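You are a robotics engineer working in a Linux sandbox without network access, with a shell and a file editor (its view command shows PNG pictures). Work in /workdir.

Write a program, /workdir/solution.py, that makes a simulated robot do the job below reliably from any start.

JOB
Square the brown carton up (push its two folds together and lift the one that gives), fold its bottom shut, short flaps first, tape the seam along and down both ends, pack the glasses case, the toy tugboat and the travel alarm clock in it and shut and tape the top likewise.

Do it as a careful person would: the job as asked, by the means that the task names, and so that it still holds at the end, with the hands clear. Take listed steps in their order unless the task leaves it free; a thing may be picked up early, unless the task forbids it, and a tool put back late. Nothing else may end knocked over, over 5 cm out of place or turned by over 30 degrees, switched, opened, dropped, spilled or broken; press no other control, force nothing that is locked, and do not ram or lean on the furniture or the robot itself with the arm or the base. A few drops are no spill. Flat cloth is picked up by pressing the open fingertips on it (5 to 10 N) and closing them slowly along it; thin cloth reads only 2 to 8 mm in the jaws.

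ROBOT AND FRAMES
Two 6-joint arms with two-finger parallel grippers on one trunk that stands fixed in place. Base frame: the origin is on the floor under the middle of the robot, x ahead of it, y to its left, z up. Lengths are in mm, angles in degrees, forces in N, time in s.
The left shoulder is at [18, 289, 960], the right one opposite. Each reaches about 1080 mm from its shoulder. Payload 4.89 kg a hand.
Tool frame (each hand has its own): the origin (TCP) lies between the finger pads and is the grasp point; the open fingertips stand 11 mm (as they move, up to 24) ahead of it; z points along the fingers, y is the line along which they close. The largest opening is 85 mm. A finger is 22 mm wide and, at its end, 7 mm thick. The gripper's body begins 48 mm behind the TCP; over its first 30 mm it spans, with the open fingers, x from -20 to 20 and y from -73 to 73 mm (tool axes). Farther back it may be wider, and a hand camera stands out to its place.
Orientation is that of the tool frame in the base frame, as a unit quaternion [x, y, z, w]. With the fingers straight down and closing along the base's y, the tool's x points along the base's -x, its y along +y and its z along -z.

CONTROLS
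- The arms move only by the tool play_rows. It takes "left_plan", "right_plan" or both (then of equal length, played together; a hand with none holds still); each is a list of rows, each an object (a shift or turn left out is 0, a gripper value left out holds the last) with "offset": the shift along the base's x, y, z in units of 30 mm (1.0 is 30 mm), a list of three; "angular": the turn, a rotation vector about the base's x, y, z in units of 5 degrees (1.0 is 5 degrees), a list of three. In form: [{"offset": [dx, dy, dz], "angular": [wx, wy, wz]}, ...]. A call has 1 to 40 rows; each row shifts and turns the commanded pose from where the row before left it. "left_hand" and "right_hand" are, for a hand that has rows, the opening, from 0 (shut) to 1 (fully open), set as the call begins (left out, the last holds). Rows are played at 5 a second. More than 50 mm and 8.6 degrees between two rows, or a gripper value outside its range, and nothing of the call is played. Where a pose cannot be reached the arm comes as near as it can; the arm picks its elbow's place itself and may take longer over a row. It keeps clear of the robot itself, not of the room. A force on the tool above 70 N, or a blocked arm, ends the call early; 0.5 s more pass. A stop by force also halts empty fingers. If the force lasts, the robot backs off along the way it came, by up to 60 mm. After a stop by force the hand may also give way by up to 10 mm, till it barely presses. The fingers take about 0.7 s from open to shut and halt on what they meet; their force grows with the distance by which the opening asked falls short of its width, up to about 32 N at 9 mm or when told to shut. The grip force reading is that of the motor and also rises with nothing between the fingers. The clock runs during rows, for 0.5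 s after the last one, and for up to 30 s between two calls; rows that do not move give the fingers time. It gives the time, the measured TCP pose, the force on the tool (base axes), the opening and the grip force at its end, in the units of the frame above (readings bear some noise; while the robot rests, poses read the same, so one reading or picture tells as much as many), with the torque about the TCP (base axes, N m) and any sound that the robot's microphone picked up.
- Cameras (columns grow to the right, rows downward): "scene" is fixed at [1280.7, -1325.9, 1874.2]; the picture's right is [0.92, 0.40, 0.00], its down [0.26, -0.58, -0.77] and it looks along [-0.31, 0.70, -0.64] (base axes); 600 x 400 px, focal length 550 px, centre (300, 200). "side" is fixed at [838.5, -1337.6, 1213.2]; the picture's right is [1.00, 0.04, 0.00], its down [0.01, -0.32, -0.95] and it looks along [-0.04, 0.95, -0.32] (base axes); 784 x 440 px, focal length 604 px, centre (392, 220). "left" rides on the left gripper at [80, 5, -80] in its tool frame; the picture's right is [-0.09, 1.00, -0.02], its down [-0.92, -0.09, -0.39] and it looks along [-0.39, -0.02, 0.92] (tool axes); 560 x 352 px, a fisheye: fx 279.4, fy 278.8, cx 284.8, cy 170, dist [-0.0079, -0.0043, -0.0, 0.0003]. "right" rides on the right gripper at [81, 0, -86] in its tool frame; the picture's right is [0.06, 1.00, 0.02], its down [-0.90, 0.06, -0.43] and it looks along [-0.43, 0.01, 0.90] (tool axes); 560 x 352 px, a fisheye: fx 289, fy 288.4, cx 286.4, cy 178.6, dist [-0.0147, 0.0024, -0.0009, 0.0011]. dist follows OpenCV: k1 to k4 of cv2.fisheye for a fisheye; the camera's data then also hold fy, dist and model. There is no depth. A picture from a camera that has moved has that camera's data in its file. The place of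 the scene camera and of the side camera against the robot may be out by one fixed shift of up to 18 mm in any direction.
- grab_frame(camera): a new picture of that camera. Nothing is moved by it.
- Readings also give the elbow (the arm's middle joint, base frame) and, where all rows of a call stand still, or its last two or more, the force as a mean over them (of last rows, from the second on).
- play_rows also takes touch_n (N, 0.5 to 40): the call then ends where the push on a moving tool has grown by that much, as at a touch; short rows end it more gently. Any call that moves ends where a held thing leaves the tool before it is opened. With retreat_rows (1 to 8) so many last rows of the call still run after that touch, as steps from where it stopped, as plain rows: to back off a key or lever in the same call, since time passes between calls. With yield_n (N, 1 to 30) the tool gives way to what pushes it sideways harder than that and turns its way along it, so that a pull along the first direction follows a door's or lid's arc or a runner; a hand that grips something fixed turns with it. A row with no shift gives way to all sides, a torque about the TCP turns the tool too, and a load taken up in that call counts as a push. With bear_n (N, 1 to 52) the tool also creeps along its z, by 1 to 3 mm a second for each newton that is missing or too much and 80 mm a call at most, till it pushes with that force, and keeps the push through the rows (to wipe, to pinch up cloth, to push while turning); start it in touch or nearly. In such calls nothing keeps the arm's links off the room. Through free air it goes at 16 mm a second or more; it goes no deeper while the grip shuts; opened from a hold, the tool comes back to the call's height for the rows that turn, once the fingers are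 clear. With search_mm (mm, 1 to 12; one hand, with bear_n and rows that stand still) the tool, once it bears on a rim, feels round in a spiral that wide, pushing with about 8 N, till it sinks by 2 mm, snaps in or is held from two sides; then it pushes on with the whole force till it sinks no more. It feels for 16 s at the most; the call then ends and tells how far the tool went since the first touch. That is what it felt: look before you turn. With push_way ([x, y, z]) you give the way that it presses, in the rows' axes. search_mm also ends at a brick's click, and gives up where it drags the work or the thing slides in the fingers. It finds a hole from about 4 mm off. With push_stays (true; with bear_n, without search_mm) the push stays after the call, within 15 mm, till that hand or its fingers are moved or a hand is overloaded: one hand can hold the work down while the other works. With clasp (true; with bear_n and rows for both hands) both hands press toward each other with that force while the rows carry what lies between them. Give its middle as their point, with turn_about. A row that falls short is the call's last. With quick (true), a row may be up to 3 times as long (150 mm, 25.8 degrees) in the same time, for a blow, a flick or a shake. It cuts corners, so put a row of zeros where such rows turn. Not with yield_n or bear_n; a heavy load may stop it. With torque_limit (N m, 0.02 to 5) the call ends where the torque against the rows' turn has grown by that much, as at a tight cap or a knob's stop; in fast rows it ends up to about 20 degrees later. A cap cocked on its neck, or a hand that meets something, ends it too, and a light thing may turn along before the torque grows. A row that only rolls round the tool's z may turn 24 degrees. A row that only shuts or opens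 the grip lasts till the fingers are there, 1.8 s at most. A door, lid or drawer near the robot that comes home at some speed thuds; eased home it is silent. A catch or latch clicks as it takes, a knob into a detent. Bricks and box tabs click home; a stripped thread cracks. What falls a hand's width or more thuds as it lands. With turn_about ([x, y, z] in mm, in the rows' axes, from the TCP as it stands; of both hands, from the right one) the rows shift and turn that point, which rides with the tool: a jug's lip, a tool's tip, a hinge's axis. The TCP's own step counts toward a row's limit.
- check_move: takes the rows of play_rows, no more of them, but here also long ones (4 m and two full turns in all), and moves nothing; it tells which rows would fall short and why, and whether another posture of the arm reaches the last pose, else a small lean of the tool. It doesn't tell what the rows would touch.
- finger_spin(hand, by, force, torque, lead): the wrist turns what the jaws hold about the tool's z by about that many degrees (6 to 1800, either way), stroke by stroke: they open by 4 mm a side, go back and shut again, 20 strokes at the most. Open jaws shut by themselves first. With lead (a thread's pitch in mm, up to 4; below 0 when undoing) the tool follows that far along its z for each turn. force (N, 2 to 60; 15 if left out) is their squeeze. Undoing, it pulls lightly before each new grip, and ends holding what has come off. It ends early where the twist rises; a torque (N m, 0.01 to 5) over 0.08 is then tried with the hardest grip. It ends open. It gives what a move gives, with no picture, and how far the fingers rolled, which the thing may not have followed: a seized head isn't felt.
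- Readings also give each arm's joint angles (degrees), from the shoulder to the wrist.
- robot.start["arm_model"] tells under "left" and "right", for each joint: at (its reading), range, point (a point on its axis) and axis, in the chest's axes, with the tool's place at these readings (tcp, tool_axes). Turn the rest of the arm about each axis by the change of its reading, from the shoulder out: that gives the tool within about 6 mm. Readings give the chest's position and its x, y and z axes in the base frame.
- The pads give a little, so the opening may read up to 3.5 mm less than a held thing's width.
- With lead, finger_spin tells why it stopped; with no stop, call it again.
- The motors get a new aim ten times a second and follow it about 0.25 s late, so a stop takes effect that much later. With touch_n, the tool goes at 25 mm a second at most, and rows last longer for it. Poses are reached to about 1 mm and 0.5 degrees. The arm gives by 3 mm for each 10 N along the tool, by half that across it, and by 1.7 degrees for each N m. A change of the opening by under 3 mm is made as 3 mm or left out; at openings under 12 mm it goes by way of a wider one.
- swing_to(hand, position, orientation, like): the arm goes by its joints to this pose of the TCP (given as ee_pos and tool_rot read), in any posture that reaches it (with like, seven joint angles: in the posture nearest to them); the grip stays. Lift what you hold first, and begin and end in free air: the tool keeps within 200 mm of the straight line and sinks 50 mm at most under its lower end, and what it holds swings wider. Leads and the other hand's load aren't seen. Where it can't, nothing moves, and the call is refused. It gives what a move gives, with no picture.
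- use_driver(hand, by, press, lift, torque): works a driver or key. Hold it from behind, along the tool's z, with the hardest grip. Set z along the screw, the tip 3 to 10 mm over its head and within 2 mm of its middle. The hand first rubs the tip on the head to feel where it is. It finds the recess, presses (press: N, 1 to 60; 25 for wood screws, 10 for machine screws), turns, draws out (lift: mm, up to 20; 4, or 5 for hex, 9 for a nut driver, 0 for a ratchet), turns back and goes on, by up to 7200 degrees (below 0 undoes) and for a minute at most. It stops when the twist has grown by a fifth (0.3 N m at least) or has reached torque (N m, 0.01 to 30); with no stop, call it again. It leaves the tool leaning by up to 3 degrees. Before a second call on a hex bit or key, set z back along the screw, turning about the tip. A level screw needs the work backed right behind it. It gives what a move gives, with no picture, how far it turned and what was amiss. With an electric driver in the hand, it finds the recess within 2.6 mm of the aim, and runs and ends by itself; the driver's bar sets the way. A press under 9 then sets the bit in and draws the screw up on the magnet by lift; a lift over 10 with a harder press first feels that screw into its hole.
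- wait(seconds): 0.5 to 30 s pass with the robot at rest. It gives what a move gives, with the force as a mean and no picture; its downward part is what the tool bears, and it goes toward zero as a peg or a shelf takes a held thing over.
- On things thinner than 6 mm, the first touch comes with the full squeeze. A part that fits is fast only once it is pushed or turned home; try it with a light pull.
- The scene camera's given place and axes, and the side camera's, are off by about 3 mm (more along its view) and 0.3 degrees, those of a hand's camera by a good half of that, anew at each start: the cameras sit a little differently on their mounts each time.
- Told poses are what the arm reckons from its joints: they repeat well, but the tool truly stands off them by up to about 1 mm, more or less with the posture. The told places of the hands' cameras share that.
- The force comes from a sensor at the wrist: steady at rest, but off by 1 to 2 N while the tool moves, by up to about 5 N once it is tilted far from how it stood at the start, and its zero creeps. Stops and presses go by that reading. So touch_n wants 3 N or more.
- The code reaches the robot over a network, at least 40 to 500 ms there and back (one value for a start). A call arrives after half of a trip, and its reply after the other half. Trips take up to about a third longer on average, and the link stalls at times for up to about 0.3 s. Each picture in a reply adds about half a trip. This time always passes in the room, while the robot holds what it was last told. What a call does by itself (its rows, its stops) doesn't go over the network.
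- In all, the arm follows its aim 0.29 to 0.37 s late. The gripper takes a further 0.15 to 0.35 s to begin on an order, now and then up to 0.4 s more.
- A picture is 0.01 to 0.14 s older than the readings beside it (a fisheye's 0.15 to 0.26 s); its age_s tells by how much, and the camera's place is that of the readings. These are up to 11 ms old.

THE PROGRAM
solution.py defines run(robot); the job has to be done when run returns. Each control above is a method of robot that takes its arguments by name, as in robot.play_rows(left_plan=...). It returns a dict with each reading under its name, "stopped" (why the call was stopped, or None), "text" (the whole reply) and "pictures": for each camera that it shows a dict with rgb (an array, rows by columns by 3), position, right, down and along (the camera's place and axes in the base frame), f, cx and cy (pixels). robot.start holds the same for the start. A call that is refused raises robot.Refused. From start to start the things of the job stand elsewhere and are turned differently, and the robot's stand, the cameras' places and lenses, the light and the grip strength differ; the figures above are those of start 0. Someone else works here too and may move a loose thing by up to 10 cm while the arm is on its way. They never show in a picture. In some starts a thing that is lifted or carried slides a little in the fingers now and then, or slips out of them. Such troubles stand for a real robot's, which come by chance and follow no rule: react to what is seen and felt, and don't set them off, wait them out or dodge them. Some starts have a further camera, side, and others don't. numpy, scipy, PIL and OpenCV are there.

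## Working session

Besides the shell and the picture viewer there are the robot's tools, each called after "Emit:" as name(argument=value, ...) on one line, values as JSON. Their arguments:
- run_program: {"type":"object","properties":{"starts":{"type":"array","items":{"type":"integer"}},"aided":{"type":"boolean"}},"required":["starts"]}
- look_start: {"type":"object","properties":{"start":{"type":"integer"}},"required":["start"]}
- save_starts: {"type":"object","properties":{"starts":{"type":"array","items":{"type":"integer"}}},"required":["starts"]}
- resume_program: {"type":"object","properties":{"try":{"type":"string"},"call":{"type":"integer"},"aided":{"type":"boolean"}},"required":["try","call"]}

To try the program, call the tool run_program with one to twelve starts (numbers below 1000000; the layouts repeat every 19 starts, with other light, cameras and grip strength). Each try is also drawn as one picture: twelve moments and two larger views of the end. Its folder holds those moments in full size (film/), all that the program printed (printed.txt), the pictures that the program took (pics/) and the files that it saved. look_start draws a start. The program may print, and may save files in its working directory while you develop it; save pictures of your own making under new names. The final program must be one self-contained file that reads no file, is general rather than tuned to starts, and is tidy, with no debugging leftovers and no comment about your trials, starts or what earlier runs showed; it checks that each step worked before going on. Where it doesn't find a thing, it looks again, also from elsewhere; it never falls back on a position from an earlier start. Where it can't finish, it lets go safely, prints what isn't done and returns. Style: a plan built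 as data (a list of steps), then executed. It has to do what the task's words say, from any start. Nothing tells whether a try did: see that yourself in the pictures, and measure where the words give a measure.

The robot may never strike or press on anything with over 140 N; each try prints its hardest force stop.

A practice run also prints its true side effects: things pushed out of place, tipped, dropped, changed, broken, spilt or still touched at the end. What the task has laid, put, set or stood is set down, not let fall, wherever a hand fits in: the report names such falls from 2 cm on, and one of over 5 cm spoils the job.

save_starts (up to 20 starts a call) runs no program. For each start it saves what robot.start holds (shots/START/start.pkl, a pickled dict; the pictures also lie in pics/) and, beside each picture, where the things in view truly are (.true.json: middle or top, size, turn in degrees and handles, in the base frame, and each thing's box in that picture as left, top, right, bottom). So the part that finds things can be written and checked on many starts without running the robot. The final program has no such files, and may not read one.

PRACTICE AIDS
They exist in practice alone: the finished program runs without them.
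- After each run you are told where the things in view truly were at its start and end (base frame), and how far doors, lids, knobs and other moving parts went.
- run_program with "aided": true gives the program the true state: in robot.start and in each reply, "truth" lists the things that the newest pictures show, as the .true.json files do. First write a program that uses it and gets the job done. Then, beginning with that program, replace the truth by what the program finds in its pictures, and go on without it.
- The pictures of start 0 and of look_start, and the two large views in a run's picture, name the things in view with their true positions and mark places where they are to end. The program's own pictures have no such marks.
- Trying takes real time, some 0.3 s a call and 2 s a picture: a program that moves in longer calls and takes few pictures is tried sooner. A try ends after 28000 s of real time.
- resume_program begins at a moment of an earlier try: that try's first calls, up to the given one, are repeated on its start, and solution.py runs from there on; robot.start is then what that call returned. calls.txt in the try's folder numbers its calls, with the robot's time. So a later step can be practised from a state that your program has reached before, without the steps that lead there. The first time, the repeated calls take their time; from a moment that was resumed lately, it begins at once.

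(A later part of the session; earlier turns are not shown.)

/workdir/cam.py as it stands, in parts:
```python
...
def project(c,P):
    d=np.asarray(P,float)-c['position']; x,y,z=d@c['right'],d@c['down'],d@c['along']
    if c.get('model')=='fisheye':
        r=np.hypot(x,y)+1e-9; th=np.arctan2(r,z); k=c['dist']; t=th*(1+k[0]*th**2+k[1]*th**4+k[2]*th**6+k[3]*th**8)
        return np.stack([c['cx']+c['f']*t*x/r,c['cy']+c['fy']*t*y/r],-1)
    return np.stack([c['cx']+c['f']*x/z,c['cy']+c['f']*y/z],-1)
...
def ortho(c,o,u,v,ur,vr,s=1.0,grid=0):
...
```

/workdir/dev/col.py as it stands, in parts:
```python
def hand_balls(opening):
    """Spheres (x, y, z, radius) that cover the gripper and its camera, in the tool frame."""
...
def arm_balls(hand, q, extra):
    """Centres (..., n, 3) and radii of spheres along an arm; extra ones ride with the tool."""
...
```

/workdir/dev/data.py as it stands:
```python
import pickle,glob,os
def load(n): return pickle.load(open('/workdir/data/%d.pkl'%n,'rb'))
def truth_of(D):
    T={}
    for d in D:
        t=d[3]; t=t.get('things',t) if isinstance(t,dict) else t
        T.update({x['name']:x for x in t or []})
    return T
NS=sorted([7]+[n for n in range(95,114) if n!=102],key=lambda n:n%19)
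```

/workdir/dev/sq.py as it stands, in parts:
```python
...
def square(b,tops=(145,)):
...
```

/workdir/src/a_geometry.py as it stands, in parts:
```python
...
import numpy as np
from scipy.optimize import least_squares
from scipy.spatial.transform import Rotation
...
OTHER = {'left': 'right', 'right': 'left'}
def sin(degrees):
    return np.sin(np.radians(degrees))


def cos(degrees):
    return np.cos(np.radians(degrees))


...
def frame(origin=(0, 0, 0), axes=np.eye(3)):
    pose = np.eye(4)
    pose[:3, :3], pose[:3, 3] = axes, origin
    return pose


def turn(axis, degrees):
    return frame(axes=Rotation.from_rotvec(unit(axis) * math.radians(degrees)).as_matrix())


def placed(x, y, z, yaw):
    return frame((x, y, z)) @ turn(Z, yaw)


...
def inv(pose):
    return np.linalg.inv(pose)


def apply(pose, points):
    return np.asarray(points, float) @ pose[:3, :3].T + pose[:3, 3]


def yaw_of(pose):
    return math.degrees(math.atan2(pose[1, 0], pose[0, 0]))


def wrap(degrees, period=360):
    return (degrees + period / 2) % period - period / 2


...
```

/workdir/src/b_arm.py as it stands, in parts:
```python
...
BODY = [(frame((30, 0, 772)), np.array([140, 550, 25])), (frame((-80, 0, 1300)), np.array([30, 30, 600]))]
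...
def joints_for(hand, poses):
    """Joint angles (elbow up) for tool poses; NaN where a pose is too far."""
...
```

View /tmp/a.png

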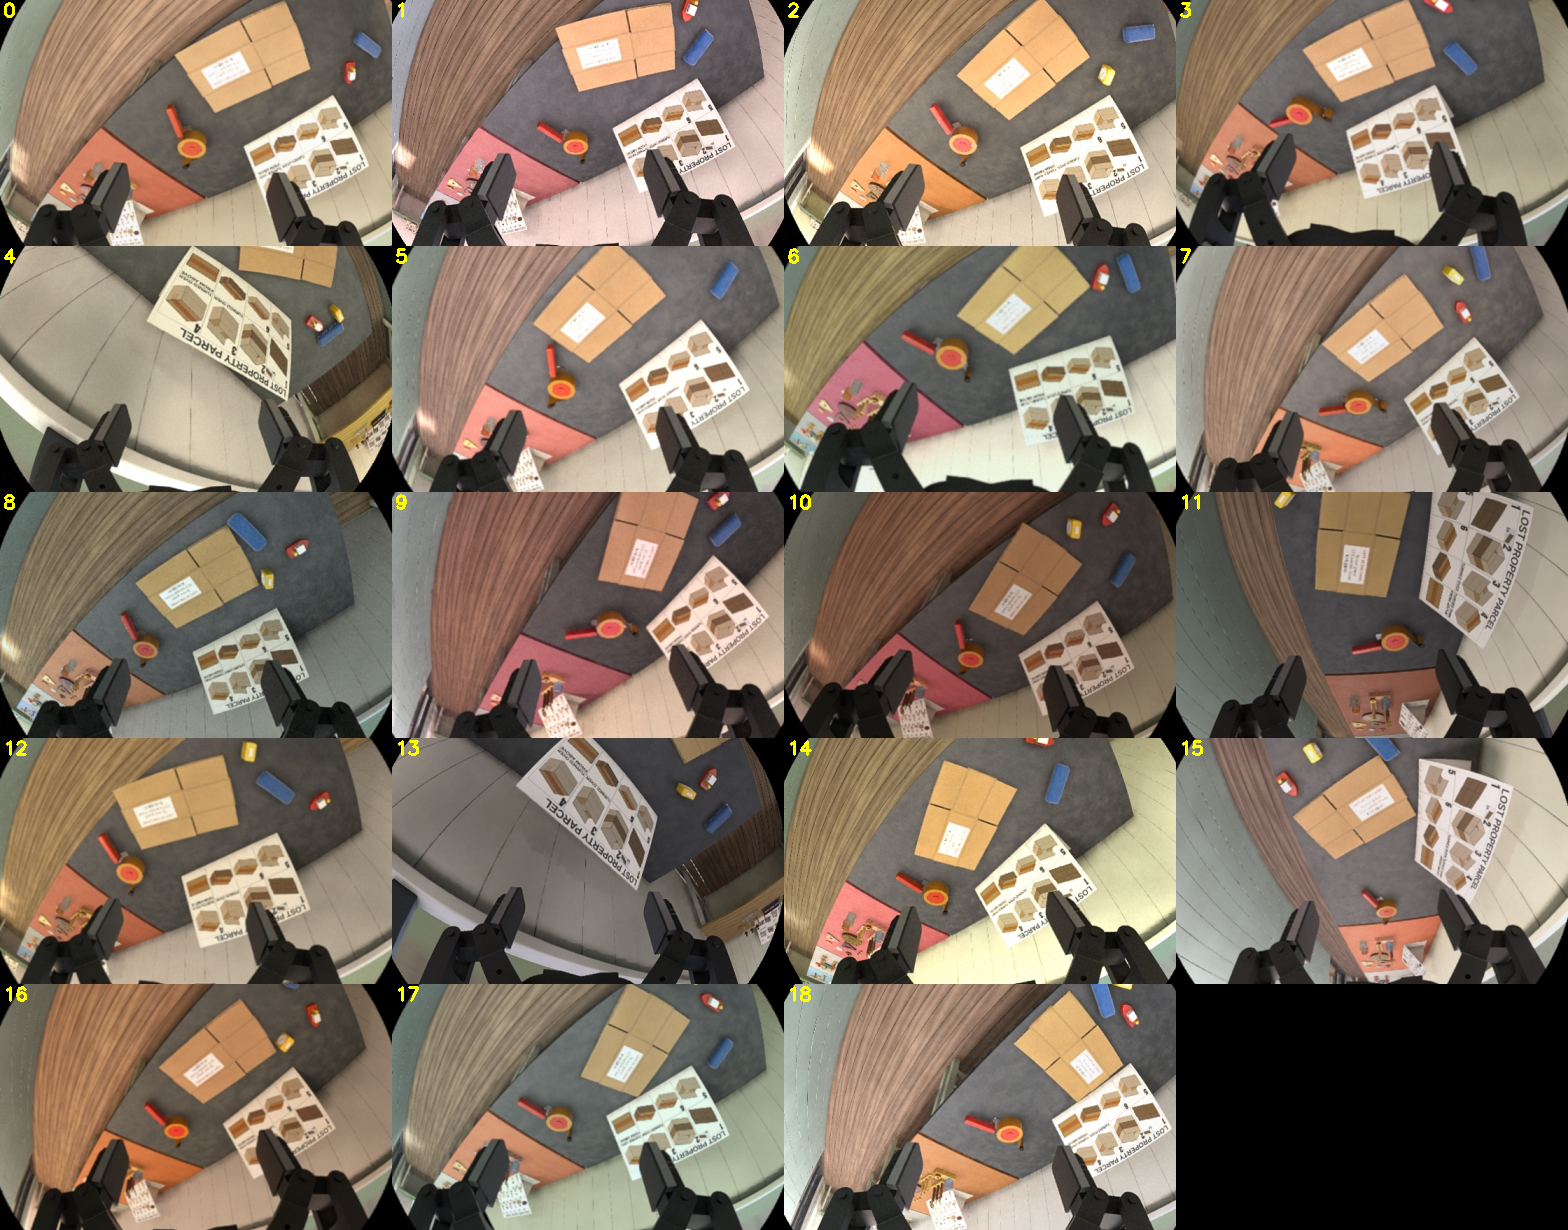

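```bash
cd /workdir; cat > dev/col_stats.py <<'E'
import sys; sys.path[:0]=['/workdir/dev','/workdir']
from data import *; import cv2,numpy as np,cam
exec(open('/workdir/src/a_geometry.py').read())
import collections
S=collections.defaultdict(list)
def col(p,pts):
    uv=cam.project(p,pts)-0.5
    if (uv[:,0]<60).any() or (uv[:,0]>500).any() or (uv[:,1]<3).any() or (uv[:,1]>205).any(): return None
    return np.median(p['rgb'][uv[:,1].round().astype(int),uv[:,0].round().astype(int)],0)+4.
for n in NS:
    D=load(n); T=truth_of(D); P={k:placed(*T[k]['centre'],T[k]['yaw']) for k in('brown carton','glasses case','toy tugboat','travel alarm clock')}
    for tag,c,p,*_ in D:
        if c=='scene': continue
        t=[col(p,apply(P['brown carton'],[q])) for q in[(-140,0,0),(290,0,0),(75,150,0),(75,-150,0),(-140,-140,0),(290,140,0),(-140,140,0)]]+[col(p,apply(P['glasses case'],[q])) for q in[(0,60,-16),(0,-60,-16),(100,0,-16),(-100,0,-16)]]
        t=[x for x in t if x is not None]
        if len(t)<3: continue
        t=np.median(t,0); S['table'].append(t/[100,100,100])
        for k,pts in(('brown carton',[(0,80,8),(-60,-80,8),(-50,0,8)]),('glasses case',[(0,0,16),(30,0,16),(-30,0,16)]),('toy tugboat',[(28,0,0),(26,4,0),(26,-4,0)]),('travel alarm clock',[(20,0,27),(-20,0,27),(20,6,27)])):
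            v=col(p,apply(P[k],pts))
            if v is not None: S[k].append(v/t)
for k,v in S.items():
    v=np.log(np.array(v)); f=np.stack([v[:,0]-v[:,1],v[:,1]-v[:,2],v.mean(1)],1)
    print(k,len(v)); print('  RG',np.percentile(f[:,0],[0,5,50,95,100]).round(2),'GB',np.percentile(f[:,1],[0,5,50,95,100]).round(2),'L',np.percentile(f[:,2],[0,5,50,95,100]).round(2))
I=[]
for n in (95,99,105,106,108,113):
    D=load(n); T=truth_of(D); z=T['glasses case']['centre'][2]-16; print(n,T.get('leaflet'))
    O=[]
    for tag,c,p,*_ in D:
        if tag in('down','ahead'):
            q=dict(p); im=p['rgb'].copy(); im[215:]=0; q['rgb']=im
            o=cam.ortho(q,(0,0,z),-Y,X,(-800,1000),(0,1700),0.29).astype(float); o[o.sum(-1)<10]=np.nan; O.append(o)
    I.append(np.nan_to_num(np.nanmean(O,0)).astype('u1'))
cv2.imwrite('/tmp/a.png',np.vstack([np.hstack(I[:3]),np.hstack(I[3:])]))
E
python3 dev/col_stats.py 2>/dev/null
```

```text
table 111
  RG [-0.1  -0.05  0.04  0.13  0.15] GB [-0.06 -0.04  0.03  0.13  0.23] L [-0.52 -0.37  0.01  0.17  0.31]
glasses case 57
  RG [-0.49 -0.45 -0.35 -0.25 -0.23] GB [-0.55 -0.49 -0.39 -0.32 -0.29] L [-0.12 -0.09  0.13  0.38  0.41]
travel alarm clock 60
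  RG [-0.1  -0.07  0.03  0.16  0.18] GB [0.38 0.43 0.62 0.9  1.02] L [0.42 0.49 0.64 0.86 0.95]
brown carton 65
  RG [0.09 0.14 0.19 0.23 0.26] GB [0.2  0.24 0.3  0.42 0.44] L [0.32 0.34 0.48 0.67 0.71]
toy tugboat 65
  RG [0.05 0.41 0.76 0.99 1.1 ] GB [-0.08 -0.06  0.09  0.34  0.39] L [-0.19 -0.1   0.22  0.51  0.88]
95 None
99 {'name': 'leaflet', 'centre': [807.0, -292.0, 848.0], 'size': [420.0, 193.0, 265.0], 'yaw': -126.0, 'tilt': 0, 'foot_top_z': [716.0, 981.0]}
105 None
106 {'name': 'leaflet', 'centre': [785.0, 485.0, 852.0], 'size': [420.0, 193.0, 265.0], 'yaw': -3.0, 'tilt': 0, 'foot_top_z': [719.0, 985.0]}
108 None
113 {'name': 'leaflet', 'centre': [1065.0, 100.0, 854.0], 'size': [420.0, 193.0, 265.0], 'yaw': -41.0, 'tilt': 0, 'foot_top_z': [721.0, 986.0]}
```

View /tmp/a.png

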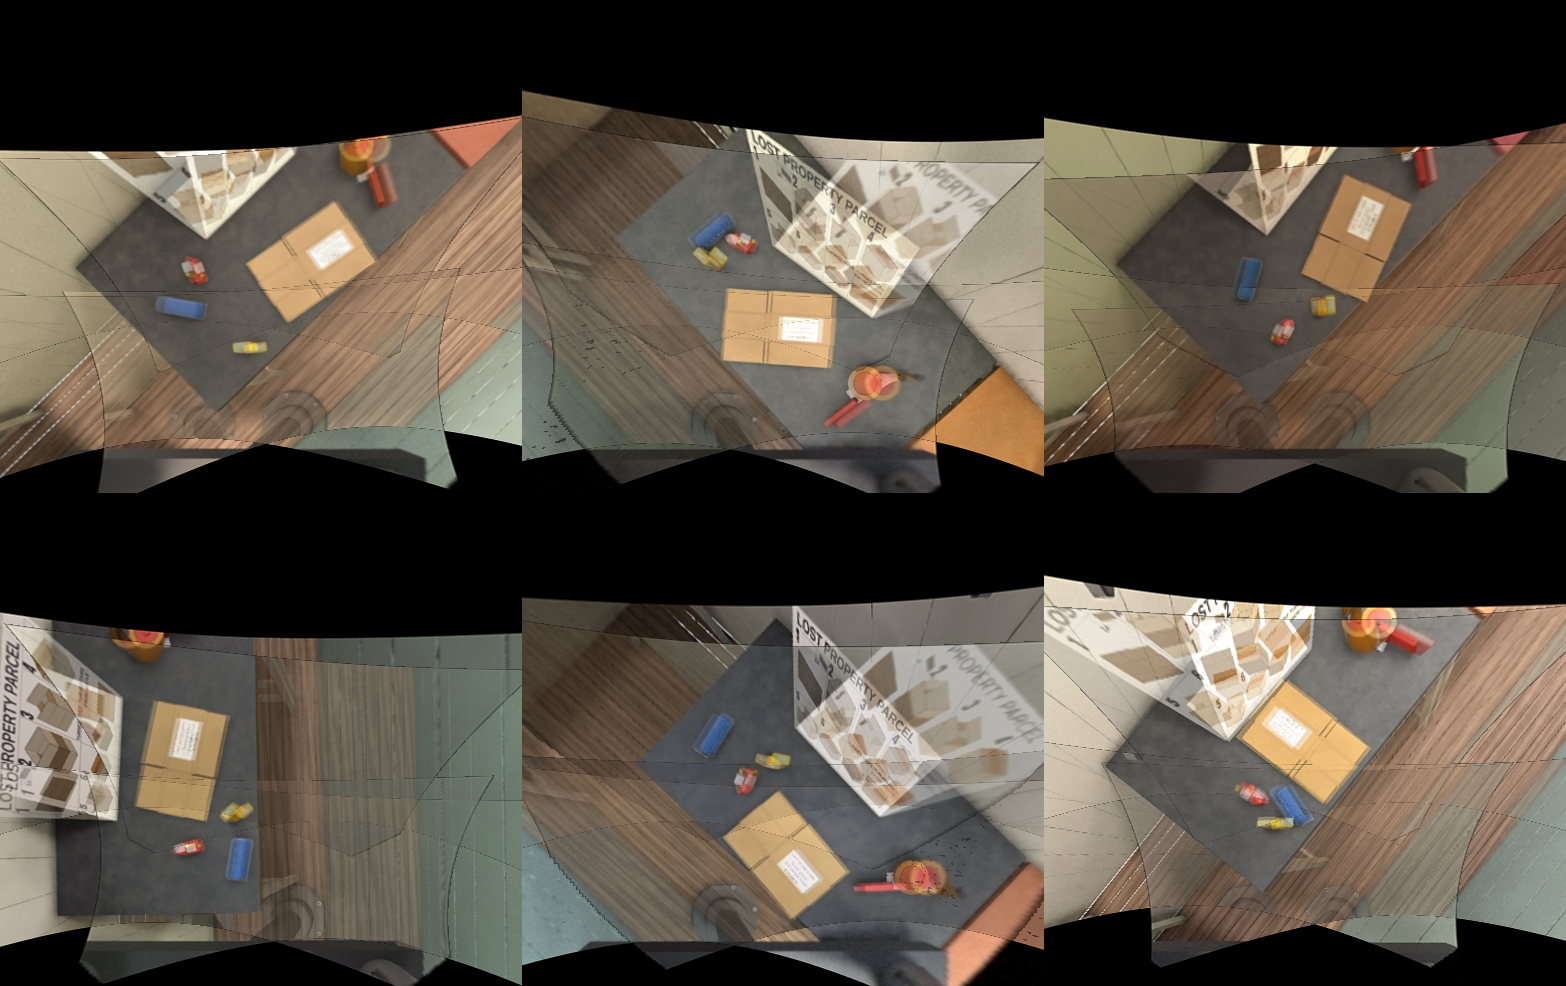

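```bash
cd /workdir && cat > src/d_vision.py <<'E'


# ---------------------------------------------------------------- seeing

def prism(outline, low, high):
    return np.array([(x, y, z) for x, y in outline for z in (low, high)], float)


def block(*spans):
    return np.array(list(itertools.product(*spans)), float)


def circle(x, y, radius):
    return [(x + radius * cos(a), y + radius * sin(a)) for a in range(0, 360, 20)]


def corners(box):
    return apply(box[0], block(*[(-h, h) for h in box[1]]))


class Sight:
    """A hand camera's picture, cast onto a rectangle of a plane and divided into cells."""

    def __init__(self, shot, plane, half, cell=2.0):
        picture, (centres, radii) = shot
        self.plane, self.half, self.cell = plane, np.array(half[:2], float), cell
        self.eye = apply(inv(plane), picture['position'])
        u, v = np.meshgrid(*[np.arange(-h, h, cell, dtype=np.float32) for h in self.half])
        self.points = apply(plane, np.stack([u, v, 0 * u], -1))
        rays = self.points - picture['position']
        rays /= np.linalg.norm(rays, axis=-1, keepdims=True)
        x, y, z = (rays @ picture[axis] for axis in ('right', 'down', 'along'))
        angle = np.arctan2(np.hypot(x, y), z)
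        scale = angle * np.polyval([*picture['dist'][::-1], 1], angle ** 2) / (np.hypot(x, y) + 1e-9)
        column = np.float32(picture['cx'] - 0.5 + picture['f'] * scale * x)
        row = np.float32(picture['cy'] - 0.5 + picture['fy'] * scale * y)
        height, width = picture['rgb'].shape[:2]
        self.seen = (angle < 0.93) & (column > 1) & (column < width - 2) & (row > 1) & (row < height - 2)
        self.colour = np.log(cv2.remap(np.float32(picture['rgb']), column, row, cv2.INTER_LINEAR) + 4)
        toward = centres - picture['position']
        tangent = (toward ** 2).sum(-1) - radii ** 2
        behind = (rays[::3, ::3] @ toward[tangent > 0].T > np.sqrt(tangent[tangent > 0])).any(-1)
        self.seen &= cv2.resize(np.uint8(behind), self.seen.shape[::-1]) == 0

    def cast(self, points):
        """Outline, in cells, of a convex body as it appears on the plane."""
        local = apply(inv(self.plane), points) - self.eye
        flat = self.eye[:2] + local[:, :2] * (self.eye[2] / np.maximum(-local[:, 2:], 20))
        return cv2.convexHull(np.float32((flat + self.half) / self.cell))[:, 0]

    def covered(self, bodies):
        mask = np.zeros(self.seen.shape, np.uint8)
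        for body in bodies:
            cv2.fillConvexPoly(mask, np.int32(self.cast(body).round()), 1)
        return mask > 0

    def balance(self, where=True):
        """Takes the table's grey, as it appears in `where`, for neutral."""
        dull = self.seen & where & (np.ptp(self.colour, axis=-1) < 0.33)
        if dull.sum() > 200:
            grey = np.median(self.colour[dull], 0)
            near = dull & (np.ptp(self.colour - grey, axis=-1) < 0.12) & (np.abs(self.colour - grey)[..., 1] < 0.35)
            self.colour = self.colour - (np.median(self.colour[near], 0) if near.any() else grey)
        return self

    def shows(self, tint):
        """For each cell, from -1 (surely not of this tint) over 0 (unseen) to 1 (surely so)."""
        r, g, b = np.moveaxis(self.colour, -1, 0)
        white = np.minimum(b - 0.35, 0.25 - np.abs(r - b))
        margin = {'blue': lambda: b - r - 0.3,
                  'red': lambda: np.minimum(r - 2 * g + b - 0.15, r - g - 0.33),
                  'yellow': lambda: np.minimum(g - b - 0.25, 2 * g - r - b - 0.2),
                  'brown': lambda: np.minimum(r - b - 0.2, 0.5 - r + g),
                  'white': lambda: white,
                  'light': lambda: np.maximum(r, g) - 0.35,
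                  'grey': lambda: np.minimum(2 * (0.12 - np.ptp(self.colour, axis=-1)), 0.3 - g)}[tint]()
        return np.float32(np.clip(margin / 0.1, -1, 1) * self.seen)


def enclosed(sums, outline):
    """Sum of a map within a polygon, from the map's running sums along its rows."""
    edges = np.roll(outline, -1, 0) - outline
    along = outline[:, None] + edges[:, None] * np.linspace(0.0125, 0.9875, 40, dtype=np.float32)[:, None]
    values = cv2.remap(sums, np.minimum(along[..., 0] - 0.5, sums.shape[1] - 1), along[..., 1], cv2.INTER_LINEAR)
    return float(values.mean(1) @ edges[:, 1])


def fit(sights, tint, bodies, guesses):
    """Moves convex bodies over the plane until they cover their tint best. Returns the pose and how well it fits."""
    def pose_of(p):
        return sights[0].plane @ placed(p[0], p[1], 0, math.degrees(p[2] / size))

    def cost(p):
        there = [apply(pose_of(p), body) for body in bodies]
        return -sum(enclosed(table, sight.cast(body)) for sight, table in zip(sights, sums) for body in there)

    def descend(p, reach, within):
        simplex = np.vstack([p, p + reach * np.eye(3)])
        return minimize(cost, p, method='Nelder-Mead', options={'initial_simplex': simplex, 'xatol': within, 'fatol': 1e9}).x

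    size = np.abs(np.vstack(bodies)[:, :2]).max()
    maps = [sight.shows(tint) for sight in sights]
    sums = [np.cumsum(values, 1) for values in maps]
    starts = sorted((np.array([x, y, math.radians(yaw) * size]) for x, y, yaw in guesses), key=cost)[:4]
    pose = pose_of(descend(min((descend(p, size / 5, 2) for p in starts), key=cost), 3, 0.1))
    inside, outside, rim = [], [], 0
    for sight, values in zip(sights, maps):
        mask, brush = np.uint8(sight.covered([apply(pose, body) for body in bodies])), np.ones((3, 3), np.uint8)
        inner = cv2.erode(mask, brush) > cv2.erode(mask, brush, iterations=3)
        outer = cv2.dilate(mask, brush, iterations=5) > cv2.dilate(mask, brush, iterations=2)
        inside += list(values[inner & sight.seen] > 0)
        outside += list(values[outer & sight.seen] < 0)
        rim = max(rim, (inner & sight.seen).sum() / max(inner.sum(), 1))
    return pose, np.mean(inside or 0) * np.mean(outside or 0) * min(1, rim / 0.6)


def search(sights, tint, bodies):
    """Tries the bodies on each patch of their tint that has about the right size; returns the best fit."""
    points = np.vstack(bodies)
    middle = (points.min(0) + points.max(0)) / 2
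    footprint = sum(cv2.contourArea(cv2.convexHull(np.float32(body[:, :2]))) for body in bodies)
    spots = []
    for sight in sights:
        solid = cv2.morphologyEx(np.uint8(sight.shows(tint) > 0), cv2.MORPH_OPEN, np.ones((3, 3), np.uint8))
        _, _, stats, centres = cv2.connectedComponentsWithStats(solid)
        for area, centre in zip(stats[1:, 4] * sight.cell ** 2, centres[1:] * sight.cell - sight.half):
            spot = centre + (sight.eye[:2] - centre) * middle[2] / sight.eye[2]
            if 0.15 < area / footprint < 6 and all(np.linalg.norm(spot - other) > 25 for other in spots):
                spots.append(spot)
    fits = [fit(sights, tint, bodies, [(*(spot - apply(turn(Z, yaw), middle)[:2]), yaw) for yaw in range(0, 360, 20)])
            for spot in spots]
    return max(fits, key=lambda found: found[1], default=(None, 0))


def table_level(shots):
    """Height of the level plane on which two pictures agree best."""
    def agreement(z):
        sights = [Sight(shot, frame((*AHEAD, z)), (300, 400), 5) for shot in shots]
        one, two = ((cv2.GaussianBlur(s.colour, (0, 0), 1) - cv2.GaussianBlur(s.colour, (0, 0), 3)) for s in sights)
        both = cv2.erode(np.uint8(sights[0].seen & sights[1].seen), np.ones((9, 9), np.uint8)) > 0
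        return (one * two)[both].sum() / math.sqrt((one ** 2)[both].sum() * (two ** 2)[both].sum() + 1e-9)

    rough = max(range(620, 840, 15), key=agreement)
    return float(max(range(rough - 10, rough + 11, 2), key=agreement))


def table_outline(shots, level):
    """Pose and half sizes of the rectangle that holds most of the table's grey."""
    def best_run(values):
        sums = np.concatenate([[0], np.cumsum(values)])
        end = int(np.argmax(sums - np.minimum.accumulate(sums)))
        return slice(int(np.argmin(sums[:end + 1])), end)

    def rectangle(yaw):
        turned = cv2.warpAffine(votes, cv2.getRotationMatrix2D((200, 200), yaw, 1), (400, 400))
        rows = slice(170, 230)
        for _ in range(4):
            columns = best_run(turned[rows].sum(0))
            rows = best_run(turned[:, columns].sum(1))
        low, high = (np.array([[columns.start, rows.start], [columns.stop, rows.stop]]) - 200.5) * 5
        return turned[rows, columns].sum(), plane @ turn(Z, yaw) @ frame((*(low + high) / 2, 0)), (high - low) / 2

    plane = frame((*AHEAD, level))
    sights = [Sight(shot, plane, (1000, 1000), 5) for shot in shots]
    for sight in sights:
        sight.seen &= ~sight.covered([corners(BODY[0])])
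        sight.balance(np.linalg.norm(sight.points[..., :2] - AHEAD, axis=-1) < 250)
    grey, seen = sum(sight.shows('grey') > 0 for sight in sights), sum(sight.seen * 1 for sight in sights)
    votes = np.float32(np.where(grey > 0.6 * seen, np.minimum(seen, 2) / 2, np.where(seen > 0, -0.4, -0.05)))
    return max((rectangle(yaw) for yaw in np.arange(0, 90, 0.5)), key=lambda found: found[0])[1:]


AHEAD = (700, 0)
E
sed -i 's/from scipy.optimize import least_squares/from scipy.optimize import minimize/' src/a_geometry.py
cat > dev/vis_test.py <<'E'
import sys,time; sys.path[:0]=['/workdir/dev','/workdir']
from data import *
for f in 'a_geometry b_arm c_motion d_vision'.split(): exec(open('/workdir/src/%s.py'%f).read())
def shots_of(D):
    S={}
    for tag,c,p,t,aim,o in D:
        if c=='scene': continue
        other=[d for d in D if d[0]==(tag if tag=='down' else 'ahead') and d[1]==OTHER[c]][0]
        B=[arm_balls(c,joints_for(c,aim),hand_balls(o)),arm_balls(OTHER[c],joints_for(OTHER[c],other[4]),hand_balls(85))]
        S.setdefault(tag,[]).append((p,tuple(np.concatenate(x) for x in zip(*B))))
    return S
if __name__=='__main__':
  I=[]
  for n in NS:
    D=load(n); T=truth_of(D); S=shots_of(D); z=T['glasses case']['centre'][2]-16; t=time.time()
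    lv=table_level(S['down']); t1=time.time()
    P,h=table_outline(S['down']+S['ahead'],lv)
    print(n%19,'dz',lv-z,P[:2,3].round(),round(yaw_of(P),1),2*h,'%.1f %.1f'%(t1-t,time.time()-t1))
E
python3 dev/vis_test.py
```

```text
0 dz 16.0 [ 929. -126.] 44.0 [ 670. 1155.] 0.1 0.3
1 dz 21.0 [ 981. -185.] 41.5 [ 670. 1155.] 0.1 0.3
2 dz 13.0 [ 917. -196.] 41.5 [ 710. 1155.] 0.1 0.3
3 dz 23.0 [ 976. -307.] 39.5 [ 660. 1130.] 0.1 0.3
4 dz 15.0 [ 669. -182.] 42.0 [1185.  705.] 0.1 0.3
5 dz 16.0 [ 923. -219.] 46.5 [ 685. 1160.] 0.1 0.3
6 dz 19.0 [ 932. -195.] 38.5 [ 665. 1170.] 0.1 0.3
7 dz 21.0 [1020. -112.] 49.0 [ 785. 1165.] 0.1 0.3
8 dz 6.0 [1038. -264.] 37.5 [ 760. 1175.] 0.1 0.3
9 dz 20.0 [917. -80.] 49.5 [ 665. 1160.] 0.1 0.3
10 dz 22.0 [ 951. -100.] 46.0 [ 660. 1135.] 0.1 0.3
11 dz 10.0 [840. 262.] 1.0 [1175.  675.] 0.1 0.3
12 dz 13.0 [ 950. -293.] 40.5 [ 695. 1145.] 0.1 0.3
13 dz 11.0 [ 605. -267.] 47.0 [1185.  680.] 0.1 0.3
14 dz 14.0 [ 955. -331.] 38.0 [ 670. 1140.] 0.1 0.3
15 dz 24.0 [963. 254.] 1.5 [1155.  670.] 0.1 0.3
16 dz 30.0 [1009. -164.] 48.5 [ 670. 1125.] 0.1 0.3
17 dz 13.0 [ 983. -150.] 43.0 [ 675. 1180.] 0.1 0.3
18 dz 23.0 [989. -56.] 50.0 [ 670. 1150.] 0.1 0.3
```

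```bash
cd /workdir && python3 - <<'E'
s=open('src/d_vision.py').read()
s=s.replace("""one, two = ((cv2.GaussianBlur(s.colour, (0, 0), 1) - cv2.GaussianBlur(s.colour, (0, 0), 3)) for s in sights)""","""one, two = (np.tanh(30 * (cv2.GaussianBlur(sight.colour, (0, 0), 1) - cv2.GaussianBlur(sight.colour, (0, 0), 2)).sum(-1))
                    for sight in sights)""")
open('src/d_vision.py','w').write(s)
s=open('dev/vis_test.py').read()
s+='''
    if n%19 in(2,7,8,13):
        ss=[Sight(x,frame((700,0,lv)),(1000,1000),5) for x in S['down']+S['ahead']]
        for s in ss: s.seen&=~s.covered([corners(BODY[0])]); s.balance(np.linalg.norm(s.points[...,:2]-AHEAD,axis=-1)<250)
        row=[]
        for s in ss:
            im=np.uint8(np.clip(np.exp(s.colour)*90,0,255)*s.seen[...,None])[...,::-1].copy(); im[s.shows('grey')>0]=(0,140,0)
            cv2.polylines(im,[np.int32(s.cast(corners((P,np.array([*h,0])))))],True,(0,0,255)); row.append(im[30:370,30:370])
        I.append(np.hstack(row))
  cv2.imwrite('/tmp/a.png',np.vstack(I))
'''
open('dev/vis_test.py','w').write(s)
E
python3 dev/vis_test.py
```

```text
0 dz 8.0 [ 938. -128.] 44.5 [ 685. 1170.] 0.1 0.4
1 dz 10.0 [ 991. -190.] 41.5 [ 690. 1175.] 0.1 0.3
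2 dz 5.0 [ 923. -196.] 42.0 [ 715. 1175.] 0.1 0.3
3 dz 1.0 [ 983. -311.] 39.5 [ 685. 1165.] 0.1 0.3
4 dz 15.0 [ 669. -182.] 42.0 [1185.  705.] 0.1 0.3
5 dz 7.0 [ 930. -222.] 46.5 [ 700. 1175.] 0.1 0.3
6 dz 2.0 [ 943. -197.] 38.5 [ 690. 1185.] 0.1 0.4
7 dz 19.0 [1023. -112.] 49.0 [ 790. 1170.] 0.1 0.3
8 dz 40.0 [ 994. -247.] 36.0 [ 710. 1120.] 0.1 0.3
9 dz 5.0 [927. -89.] 49.5 [ 685. 1185.] 0.1 0.3
10 dz 5.0 [ 965. -107.] 46.0 [ 680. 1165.] 0.1 0.3
11 dz 17.0 [835. 260.] 1.0 [1165.  660.] 0.1 0.3
12 dz 5.0 [ 953. -297.] 40.5 [ 705. 1165.] 0.1 0.3
13 dz 11.0 [ 605. -267.] 47.0 [1185.  680.] 0.1 0.3
14 dz 3.0 [ 961. -332.] 38.5 [ 680. 1160.] 0.1 0.3
15 dz 22.0 [963. 254.] 1.5 [1155.  670.] 0.1 0.3
16 dz 7.0 [1035. -173.] 48.5 [ 710. 1185.] 0.1 0.3
17 dz 7.0 [ 988. -152.] 43.0 [ 690. 1190.] 0.1 0.3
18 dz 25.0 [987. -55.] 50.0 [ 670. 1145.] 0.1 0.3
```

View /tmp/a.png

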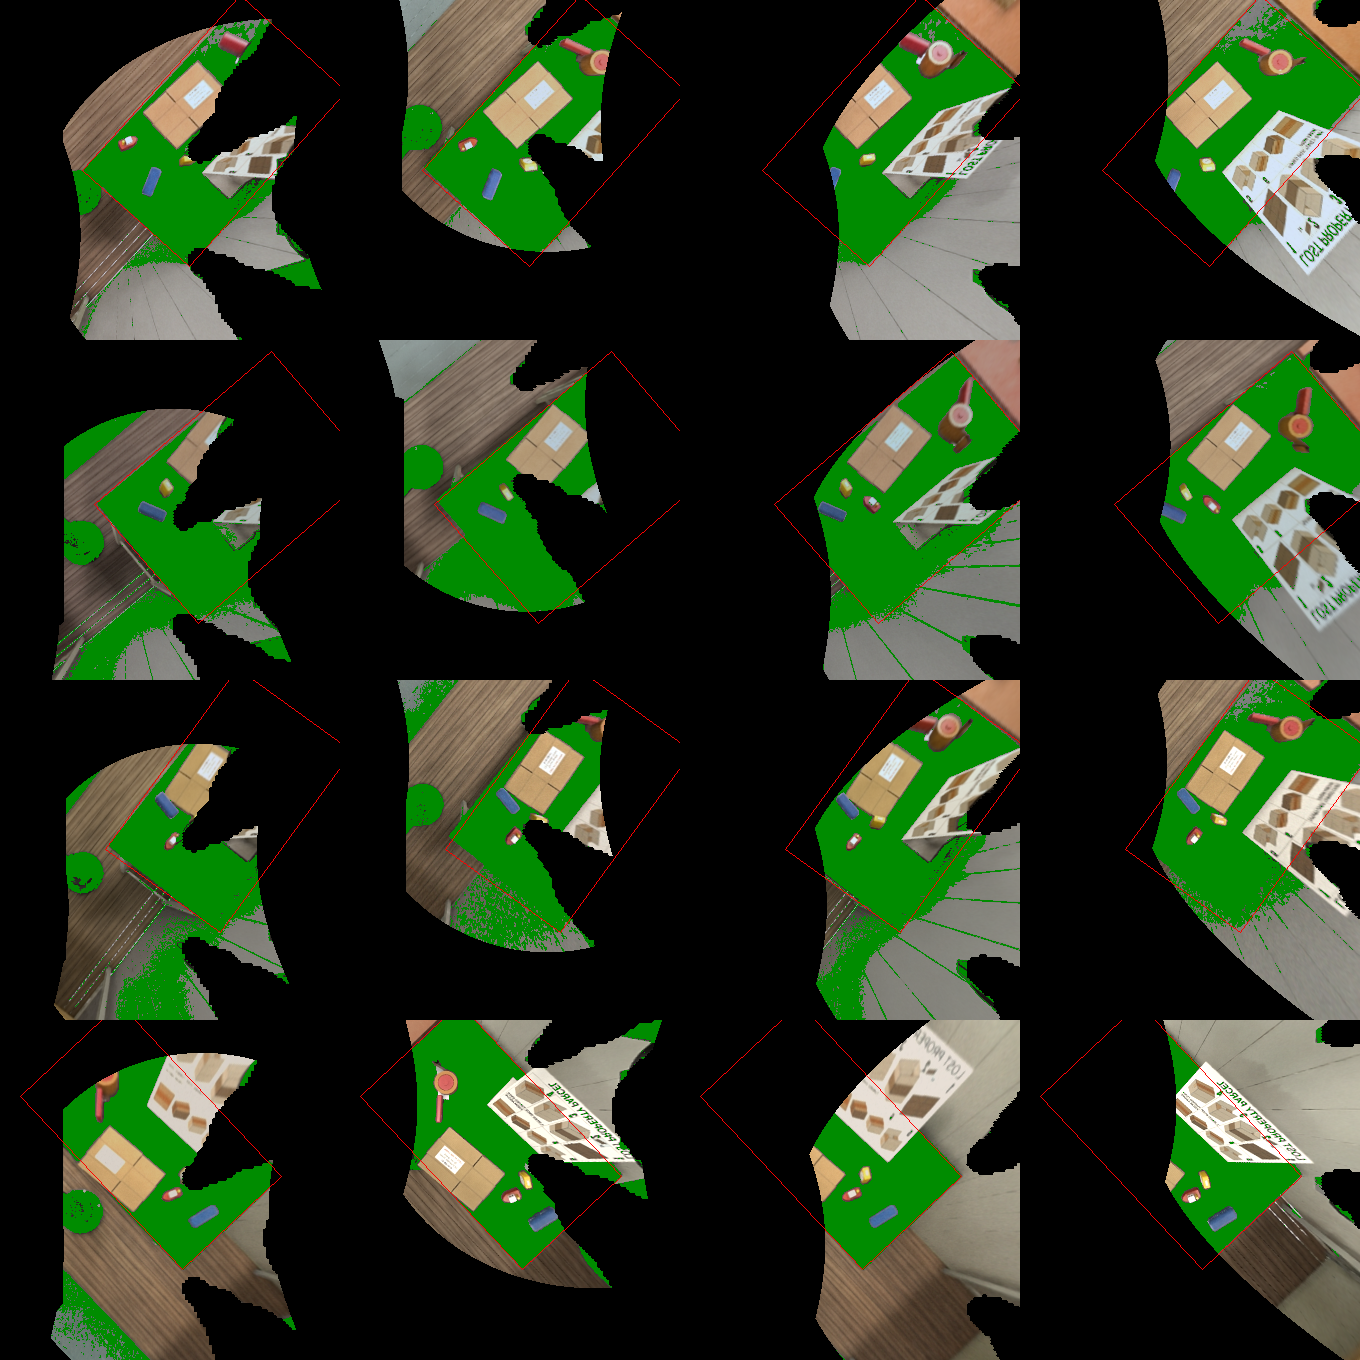

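```bash
cd /workdir && python3 - <<'E'
s=open('src/d_vision.py').read()
i=s.index("def table_outline"); 
s=s[:i]+'''def table_outline(shots, level):
    """Pose and half sizes of the rectangle that holds the table's grey and has sharp edges."""
    def best_run(values):
        sums = np.concatenate([[0], np.cumsum(values)])
        end = int(np.argmax(sums - np.minimum.accumulate(sums)))
        return slice(int(np.argmin(sums[:end + 1])), end)

    def sharpest(grey, sharp, at, inward):
        return max(((sharp[k] @ (grey[k + 3 * inward] > 0), k) for k in range(at - 5 * inward, at + 28 * inward, inward)
                    if 3 <= k < 397), default=(0, at))

    def rectangle(yaw):
        grey, sharp = (cv2.warpAffine(m, cv2.getRotationMatrix2D((200, 200), yaw, 1), (400, 400)) for m in (votes, edges))
        rows = slice(170, 230)
        for _ in range(4):
            columns = best_run(grey[rows].sum(0))
            rows = best_run(grey[:, columns].sum(1))
        strength, sides = np.array([sharpest(grey[rows].T, sharp[rows].T, columns.start, 1),
                                    sharpest(grey[:, columns], sharp[:, columns], rows.start, 1),
                                    sharpest(grey[rows].T, sharp[rows].T, columns.stop, -1),
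                                    sharpest(grey[:, columns], sharp[:, columns], rows.stop, -1)]).T
        low, high = (sides.reshape(2, 2) - 200) * 5
        score = grey[rows, columns].sum() + 3 * strength.sum()
        return score, plane @ turn(Z, yaw) @ frame((*(low + high) / 2, 0)), (high - low) / 2

    plane = frame((*AHEAD, level))
    sights = [Sight(shot, plane, (1000, 1000), 5) for shot in shots]
    for sight in sights:
        sight.seen &= ~sight.covered([corners(BODY[0])])
        sight.balance(np.linalg.norm(sight.points[..., :2] - AHEAD, axis=-1) < 250)
    agreed, seen = sum(sight.shows('grey') > 0 for sight in sights), sum(sight.seen * 1 for sight in sights)
    votes = np.float32(np.where(agreed > 0.6 * seen, np.minimum(seen, 2) / 2, np.where(seen > 0, -0.4, -0.05)))
    edges = np.float32(sum(np.tanh(8 * np.sqrt(np.square(np.gradient(sight.colour, axis=(0, 1))).sum((0, 3)))) * sight.seen
                           for sight in sights))
    return max((rectangle(yaw) for yaw in np.arange(0, 90, 0.5)), key=lambda found: found[0])[1:]
'''
s=s.replace("def prism(","AHEAD = (700, 0)\n\n\ndef prism(")
open('src/d_vision.py','w').write(s)
s=open('dev/vis_test.py').read()
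s=s[:s.index("if __name__")]+'''
M={'glasses case':('blue',[prism([(x*a,y*b) for a,b in((70,18),(62,26)) for x in(-1,1) for y in(-1,1)],4,28)]),
'toy tugboat':('red',[prism([(-46,-14),(-46,14),(-36,21),(-36,-21),(15,21),(15,-21),(46,0)],6,22)]),
'travel alarm clock':('yellow',[block((-27,27),(-14,14),(3,49))]),
'brown carton':('brown',[block((-111,259),(-123,123),(2,9))]),
'red tape gun':('red',[block((-153,-26),(-26,-6),(13,46)),prism(circle(38,10,37),54,55)]),
'leaflet':('light',[np.array([(x,y,z) for x in(-210,210) for y,z in((-96,0),(40,265))],float)])}
if __name__=='__main__':
  I=[]; OUT={}
  for n in NS:
    D=load(n); T=truth_of(D); S=shots_of(D); z=T['glasses case']['centre'][2]-16; t=time.time()
    P,h=table_outline(S['down']+S['ahead'],z)
    ss=[Sight(x,P,h).balance() for x in S['down']+S['ahead']]; line='%2d %s '%(n%19,2*h); OUT[n%19]={'table':(P,h)}
    for k,(tint,b) in M.items():
        p,q=search(ss,tint,b)
        near=[Sight(x,P,h).balance() for x in S[{'brown carton':'carton','red tape gun':'gun'}.get(k,'items')]]
        def err(p):
            if p is None: return '-'
            if k not in T: return '%d,%d,%d'%(*p[:2,3],yaw_of(p))
            e=inv(placed(*T[k]['centre'],T[k]['yaw']))@p
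            return '%d,%d,%d'%(*e[:2,3].round(),round(wrap(yaw_of(e),180 if tint in('blue','yellow') else 360)))
        line+='| %s q%.1f'%(err(p),q)
        if k!='leaflet': p,q=search(near,tint,b); line+=' > %s q%.1f '%(err(p),q)
        OUT[n%19][k]=p
    print(line,'%.0fs'%(time.time()-t))
  pickle.dump(OUT,open('/workdir/data/fits.pkl','wb'))
'''
open('dev/vis_test.py','w').write(s)
E
python3 dev/vis_test.py
```

```text
 0 [ 700. 1200.] | -1,1,0 q0.8 > -1,2,0 q1.0 | -2,-3,-4 q0.7 > -2,1,3 q0.8 | 1,2,3 q0.9 > 6,-3,6 q1.0 | 4,-2,0 q0.9 > 2,1,0 q1.0 | 2,-3,0 q0.7 > -1,0,1 q1.0 | 1091,5,-47 q0.8 4s
 1 [ 700. 1205.] | 4,-1,0 q0.7 > 2,0,1 q0.5 | 3,-1,1 q0.7 > 3,0,-1 q0.9 | -4,3,-8 q0.7 > -1,3,3 q1.0 | 152,4,-179 q0.9 > 151,6,-179 q1.0 | 2,-5,1 q0.8 > 0,-2,1 q1.0 | 7,7,-1 q0.7 3s
 2 [ 700. 1195.] | -3,-1,1 q0.7 > 2,0,0 q0.8 | -1,1,4 q0.7 > 3,-2,-1 q0.9 | -1,3,4 q0.8 > 4,2,0 q1.0 | 4,0,0 q0.9 > 5,-2,0 q0.9 | -1,-1,-2 q0.6 > -2,1,0 q1.0 | 1073,-76,-47 q0.8 4s
 3 [ 695. 1080.] | -1,0,0 q0.5 > -3,2,-2 q0.5 | -3,9,170 q0.5 > 0,1,0 q0.9 | 0,2,2 q0.9 > 0,-1,-1 q1.0 | 1,0,0 q0.9 > 1,-1,1 q0.9 | 2,-3,4 q0.7 > 3,-2,1 q0.9 | 1186,-278,-51 q0.8 3s
 4 [1205.  695.] | 3,1,1 q0.2 > -1,-3,1 q0.4 | -5,5,6 q0.7 > -2,2,1 q0.8 | 1,1,-5 q0.8 > 2,0,0 q1.0 | 1,0,1 q1.0 > 149,-4,-180 q1.0 | -1,-2,0 q1.0 > -3,-1,0 q1.0 | 3,1,0 q0.7 3s
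 5 [ 700. 1195.] | -1,0,-1 q0.6 > -1,1,1 q0.5 | 1,0,-2 q0.7 > 1,-2,-1 q0.8 | -2,2,-3 q0.8 > -1,0,2 q1.0 | 150,0,-180 q0.9 > 3,-1,1 q1.0 | -2,-1,0 q0.8 > -2,-1,0 q1.0 | 2,1,-1 q0.9 3s
 6 [ 695. 1190.] | -1,-1,0 q0.6 > -2,0,0 q0.7 | -328,581,57 q0.6 > 1,0,-1 q0.9 | 3,2,0 q1.0 > -1,0,-2 q1.0 | 150,-1,-180 q0.9 > 3,1,0 q1.0 | -1,1,-1 q0.6 > -2,0,1 q1.0 | 1105,-61,-59 q0.9 4s
 7 [ 705. 1200.] | 2,0,0 q0.5 > 0,1,0 q0.7 | 1,0,0 q0.8 > -4,-6,-166 q0.6 | -1,2,5 q0.9 > 0,-1,0 q1.0 | 149,0,-180 q0.9 > 1,-1,0 q1.0 | 1220,-456,99 q0.6 > 1224,-459,98 q0.4 | 1133,-5,-40 q0.7 4s
 8 [ 710. 1135.] | 0,1,0 q0.5 > -1,2,1 q0.7 | 4,1,-3 q0.7 > -3,2,5 q0.8 | 1,1,6 q0.7 > 4,-2,5 q1.0 | 2,0,1 q0.7 > 153,1,180 q0.9 | 2,-2,1 q0.7 > 3,0,0 q1.0 | 1192,-176,-52 q0.8 4s
 9 [ 700. 1200.] | 3,-2,0 q0.5 > 2,-2,1 q0.4 | -4,4,3 q0.8 > -3,1,-1 q1.0 | 1,-3,-1 q0.8 > 1,-4,0 q1.0 | 152,-7,179 q0.9 > 151,-5,179 q1.0 | -5,0,1 q1.0 > -1,-1,0 q1.0 | 1,-2,-4 q0.6 4s
10 [ 695. 1195.] | 1,-3,0 q0.7 > 1,0,2 q0.6 | 0,2,5 q0.7 > 1,1,1 q0.9 | -1,6,1 q0.8 > 0,0,2 q1.0 | 148,1,180 q0.9 > 151,1,180 q1.0 | -2,4,1 q0.7 > -2,1,1 q1.0 | 1108,-18,-39 q0.7 4s
11 [1200.  700.] | 2,0,0 q0.4 > 2,0,0 q0.5 | -3,1,5 q0.8 > -2,1,0 q0.9 | -3,1,2 q0.9 > -3,1,-2 q1.0 | 5,-1,1 q0.9 > 4,-1,0 q1.0 | -2,0,1 q1.0 > -1,-2,1 q1.0 | 0,-2,0 q0.9 4s
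12 [ 695. 1180.] | -2,-1,0 q0.6 > 0,0,-1 q0.7 | 2,-6,-1 q0.8 > -1,-7,-169 q0.5 | 0,5,-5 q0.8 > -1,3,-1 q0.9 | 151,4,-178 q0.9 > 152,4,-179 q1.0 | -3,2,0 q0.8 > 0,-1,1 q1.0 | 1093,-216,-58 q0.9 4s
13 [1200.  700.] | 4,1,0 q0.6 > 3,1,1 q0.7 | -1,3,0 q0.8 > -3,-1,-1 q0.9 | -1,6,-1 q0.8 > 2,7,0 q1.0 | 147,6,-179 q0.9 > 0,4,1 q1.0 | -1,3,1 q1.0 > -1,1,0 q1.0 | 802,-356,-137 q0.9 3s
14 [ 695. 1100.] | -2,-4,2 q0.5 > 0,1,2 q0.7 | 8,1,-1 q0.7 > 0,0,1 q1.0 | 2,4,1 q0.9 > 0,3,1 q0.8 | 149,3,-180 q1.0 > 3,-1,0 q1.0 | 2,7,3 q0.7 > -1,-1,1 q1.0 | 1123,-197,-42 q0.8 6s
15 [1200.  705.] | 1,0,0 q0.8 > 1,1,1 q0.7 | -2,-1,-3 q0.7 > -2,2,1 q0.7 | 2,4,-2 q0.8 > 1,4,0 q1.0 | 1,1,-2 q0.9 > 0,2,-1 q1.0 | 1,-2,-1 q0.9 > 2,-2,0 q0.9 | -1,1,0 q0.8 3s
16 [ 695. 1195.] | -3,1,-1 q0.7 > -2,-3,0 q1.0 | -2,0,-4 q0.8 > -3,-2,-3 q0.8 | 534,-130,-89 q0.5 > 4,2,1 q0.9 | 0,-1,0 q0.9 > 0,-4,1 q0.9 | 3,1,1 q0.7 > -2,0,1 q1.0 | 1161,-38,-41 q0.9 4s
17 [ 705. 1205.] | -1,-2,0 q0.6 > 2,-2,-3 q0.5 | 1,2,-1 q0.7 > 1,2,1 q1.0 | 0,-4,2 q1.0 > -3,-1,3 q1.0 | 7,0,-1 q0.9 > 152,1,180 q1.0 | 4,-8,0 q0.7 > 1,2,0 q1.0 | -7,4,0 q0.6 4s
18 [ 710. 1200.] | -3,-1,1 q0.6 > -1,-1,0 q0.6 | 3,1,-3 q0.8 > 1,2,1 q1.0 | 0,-2,6 q0.9 > -4,0,2 q1.0 | 1,-1,0 q0.7 > 5,2,1 q0.8 | 0,-3,0 q0.7 > 0,1,0 q1.0 | -7,-6,1 q0.5 6s
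```

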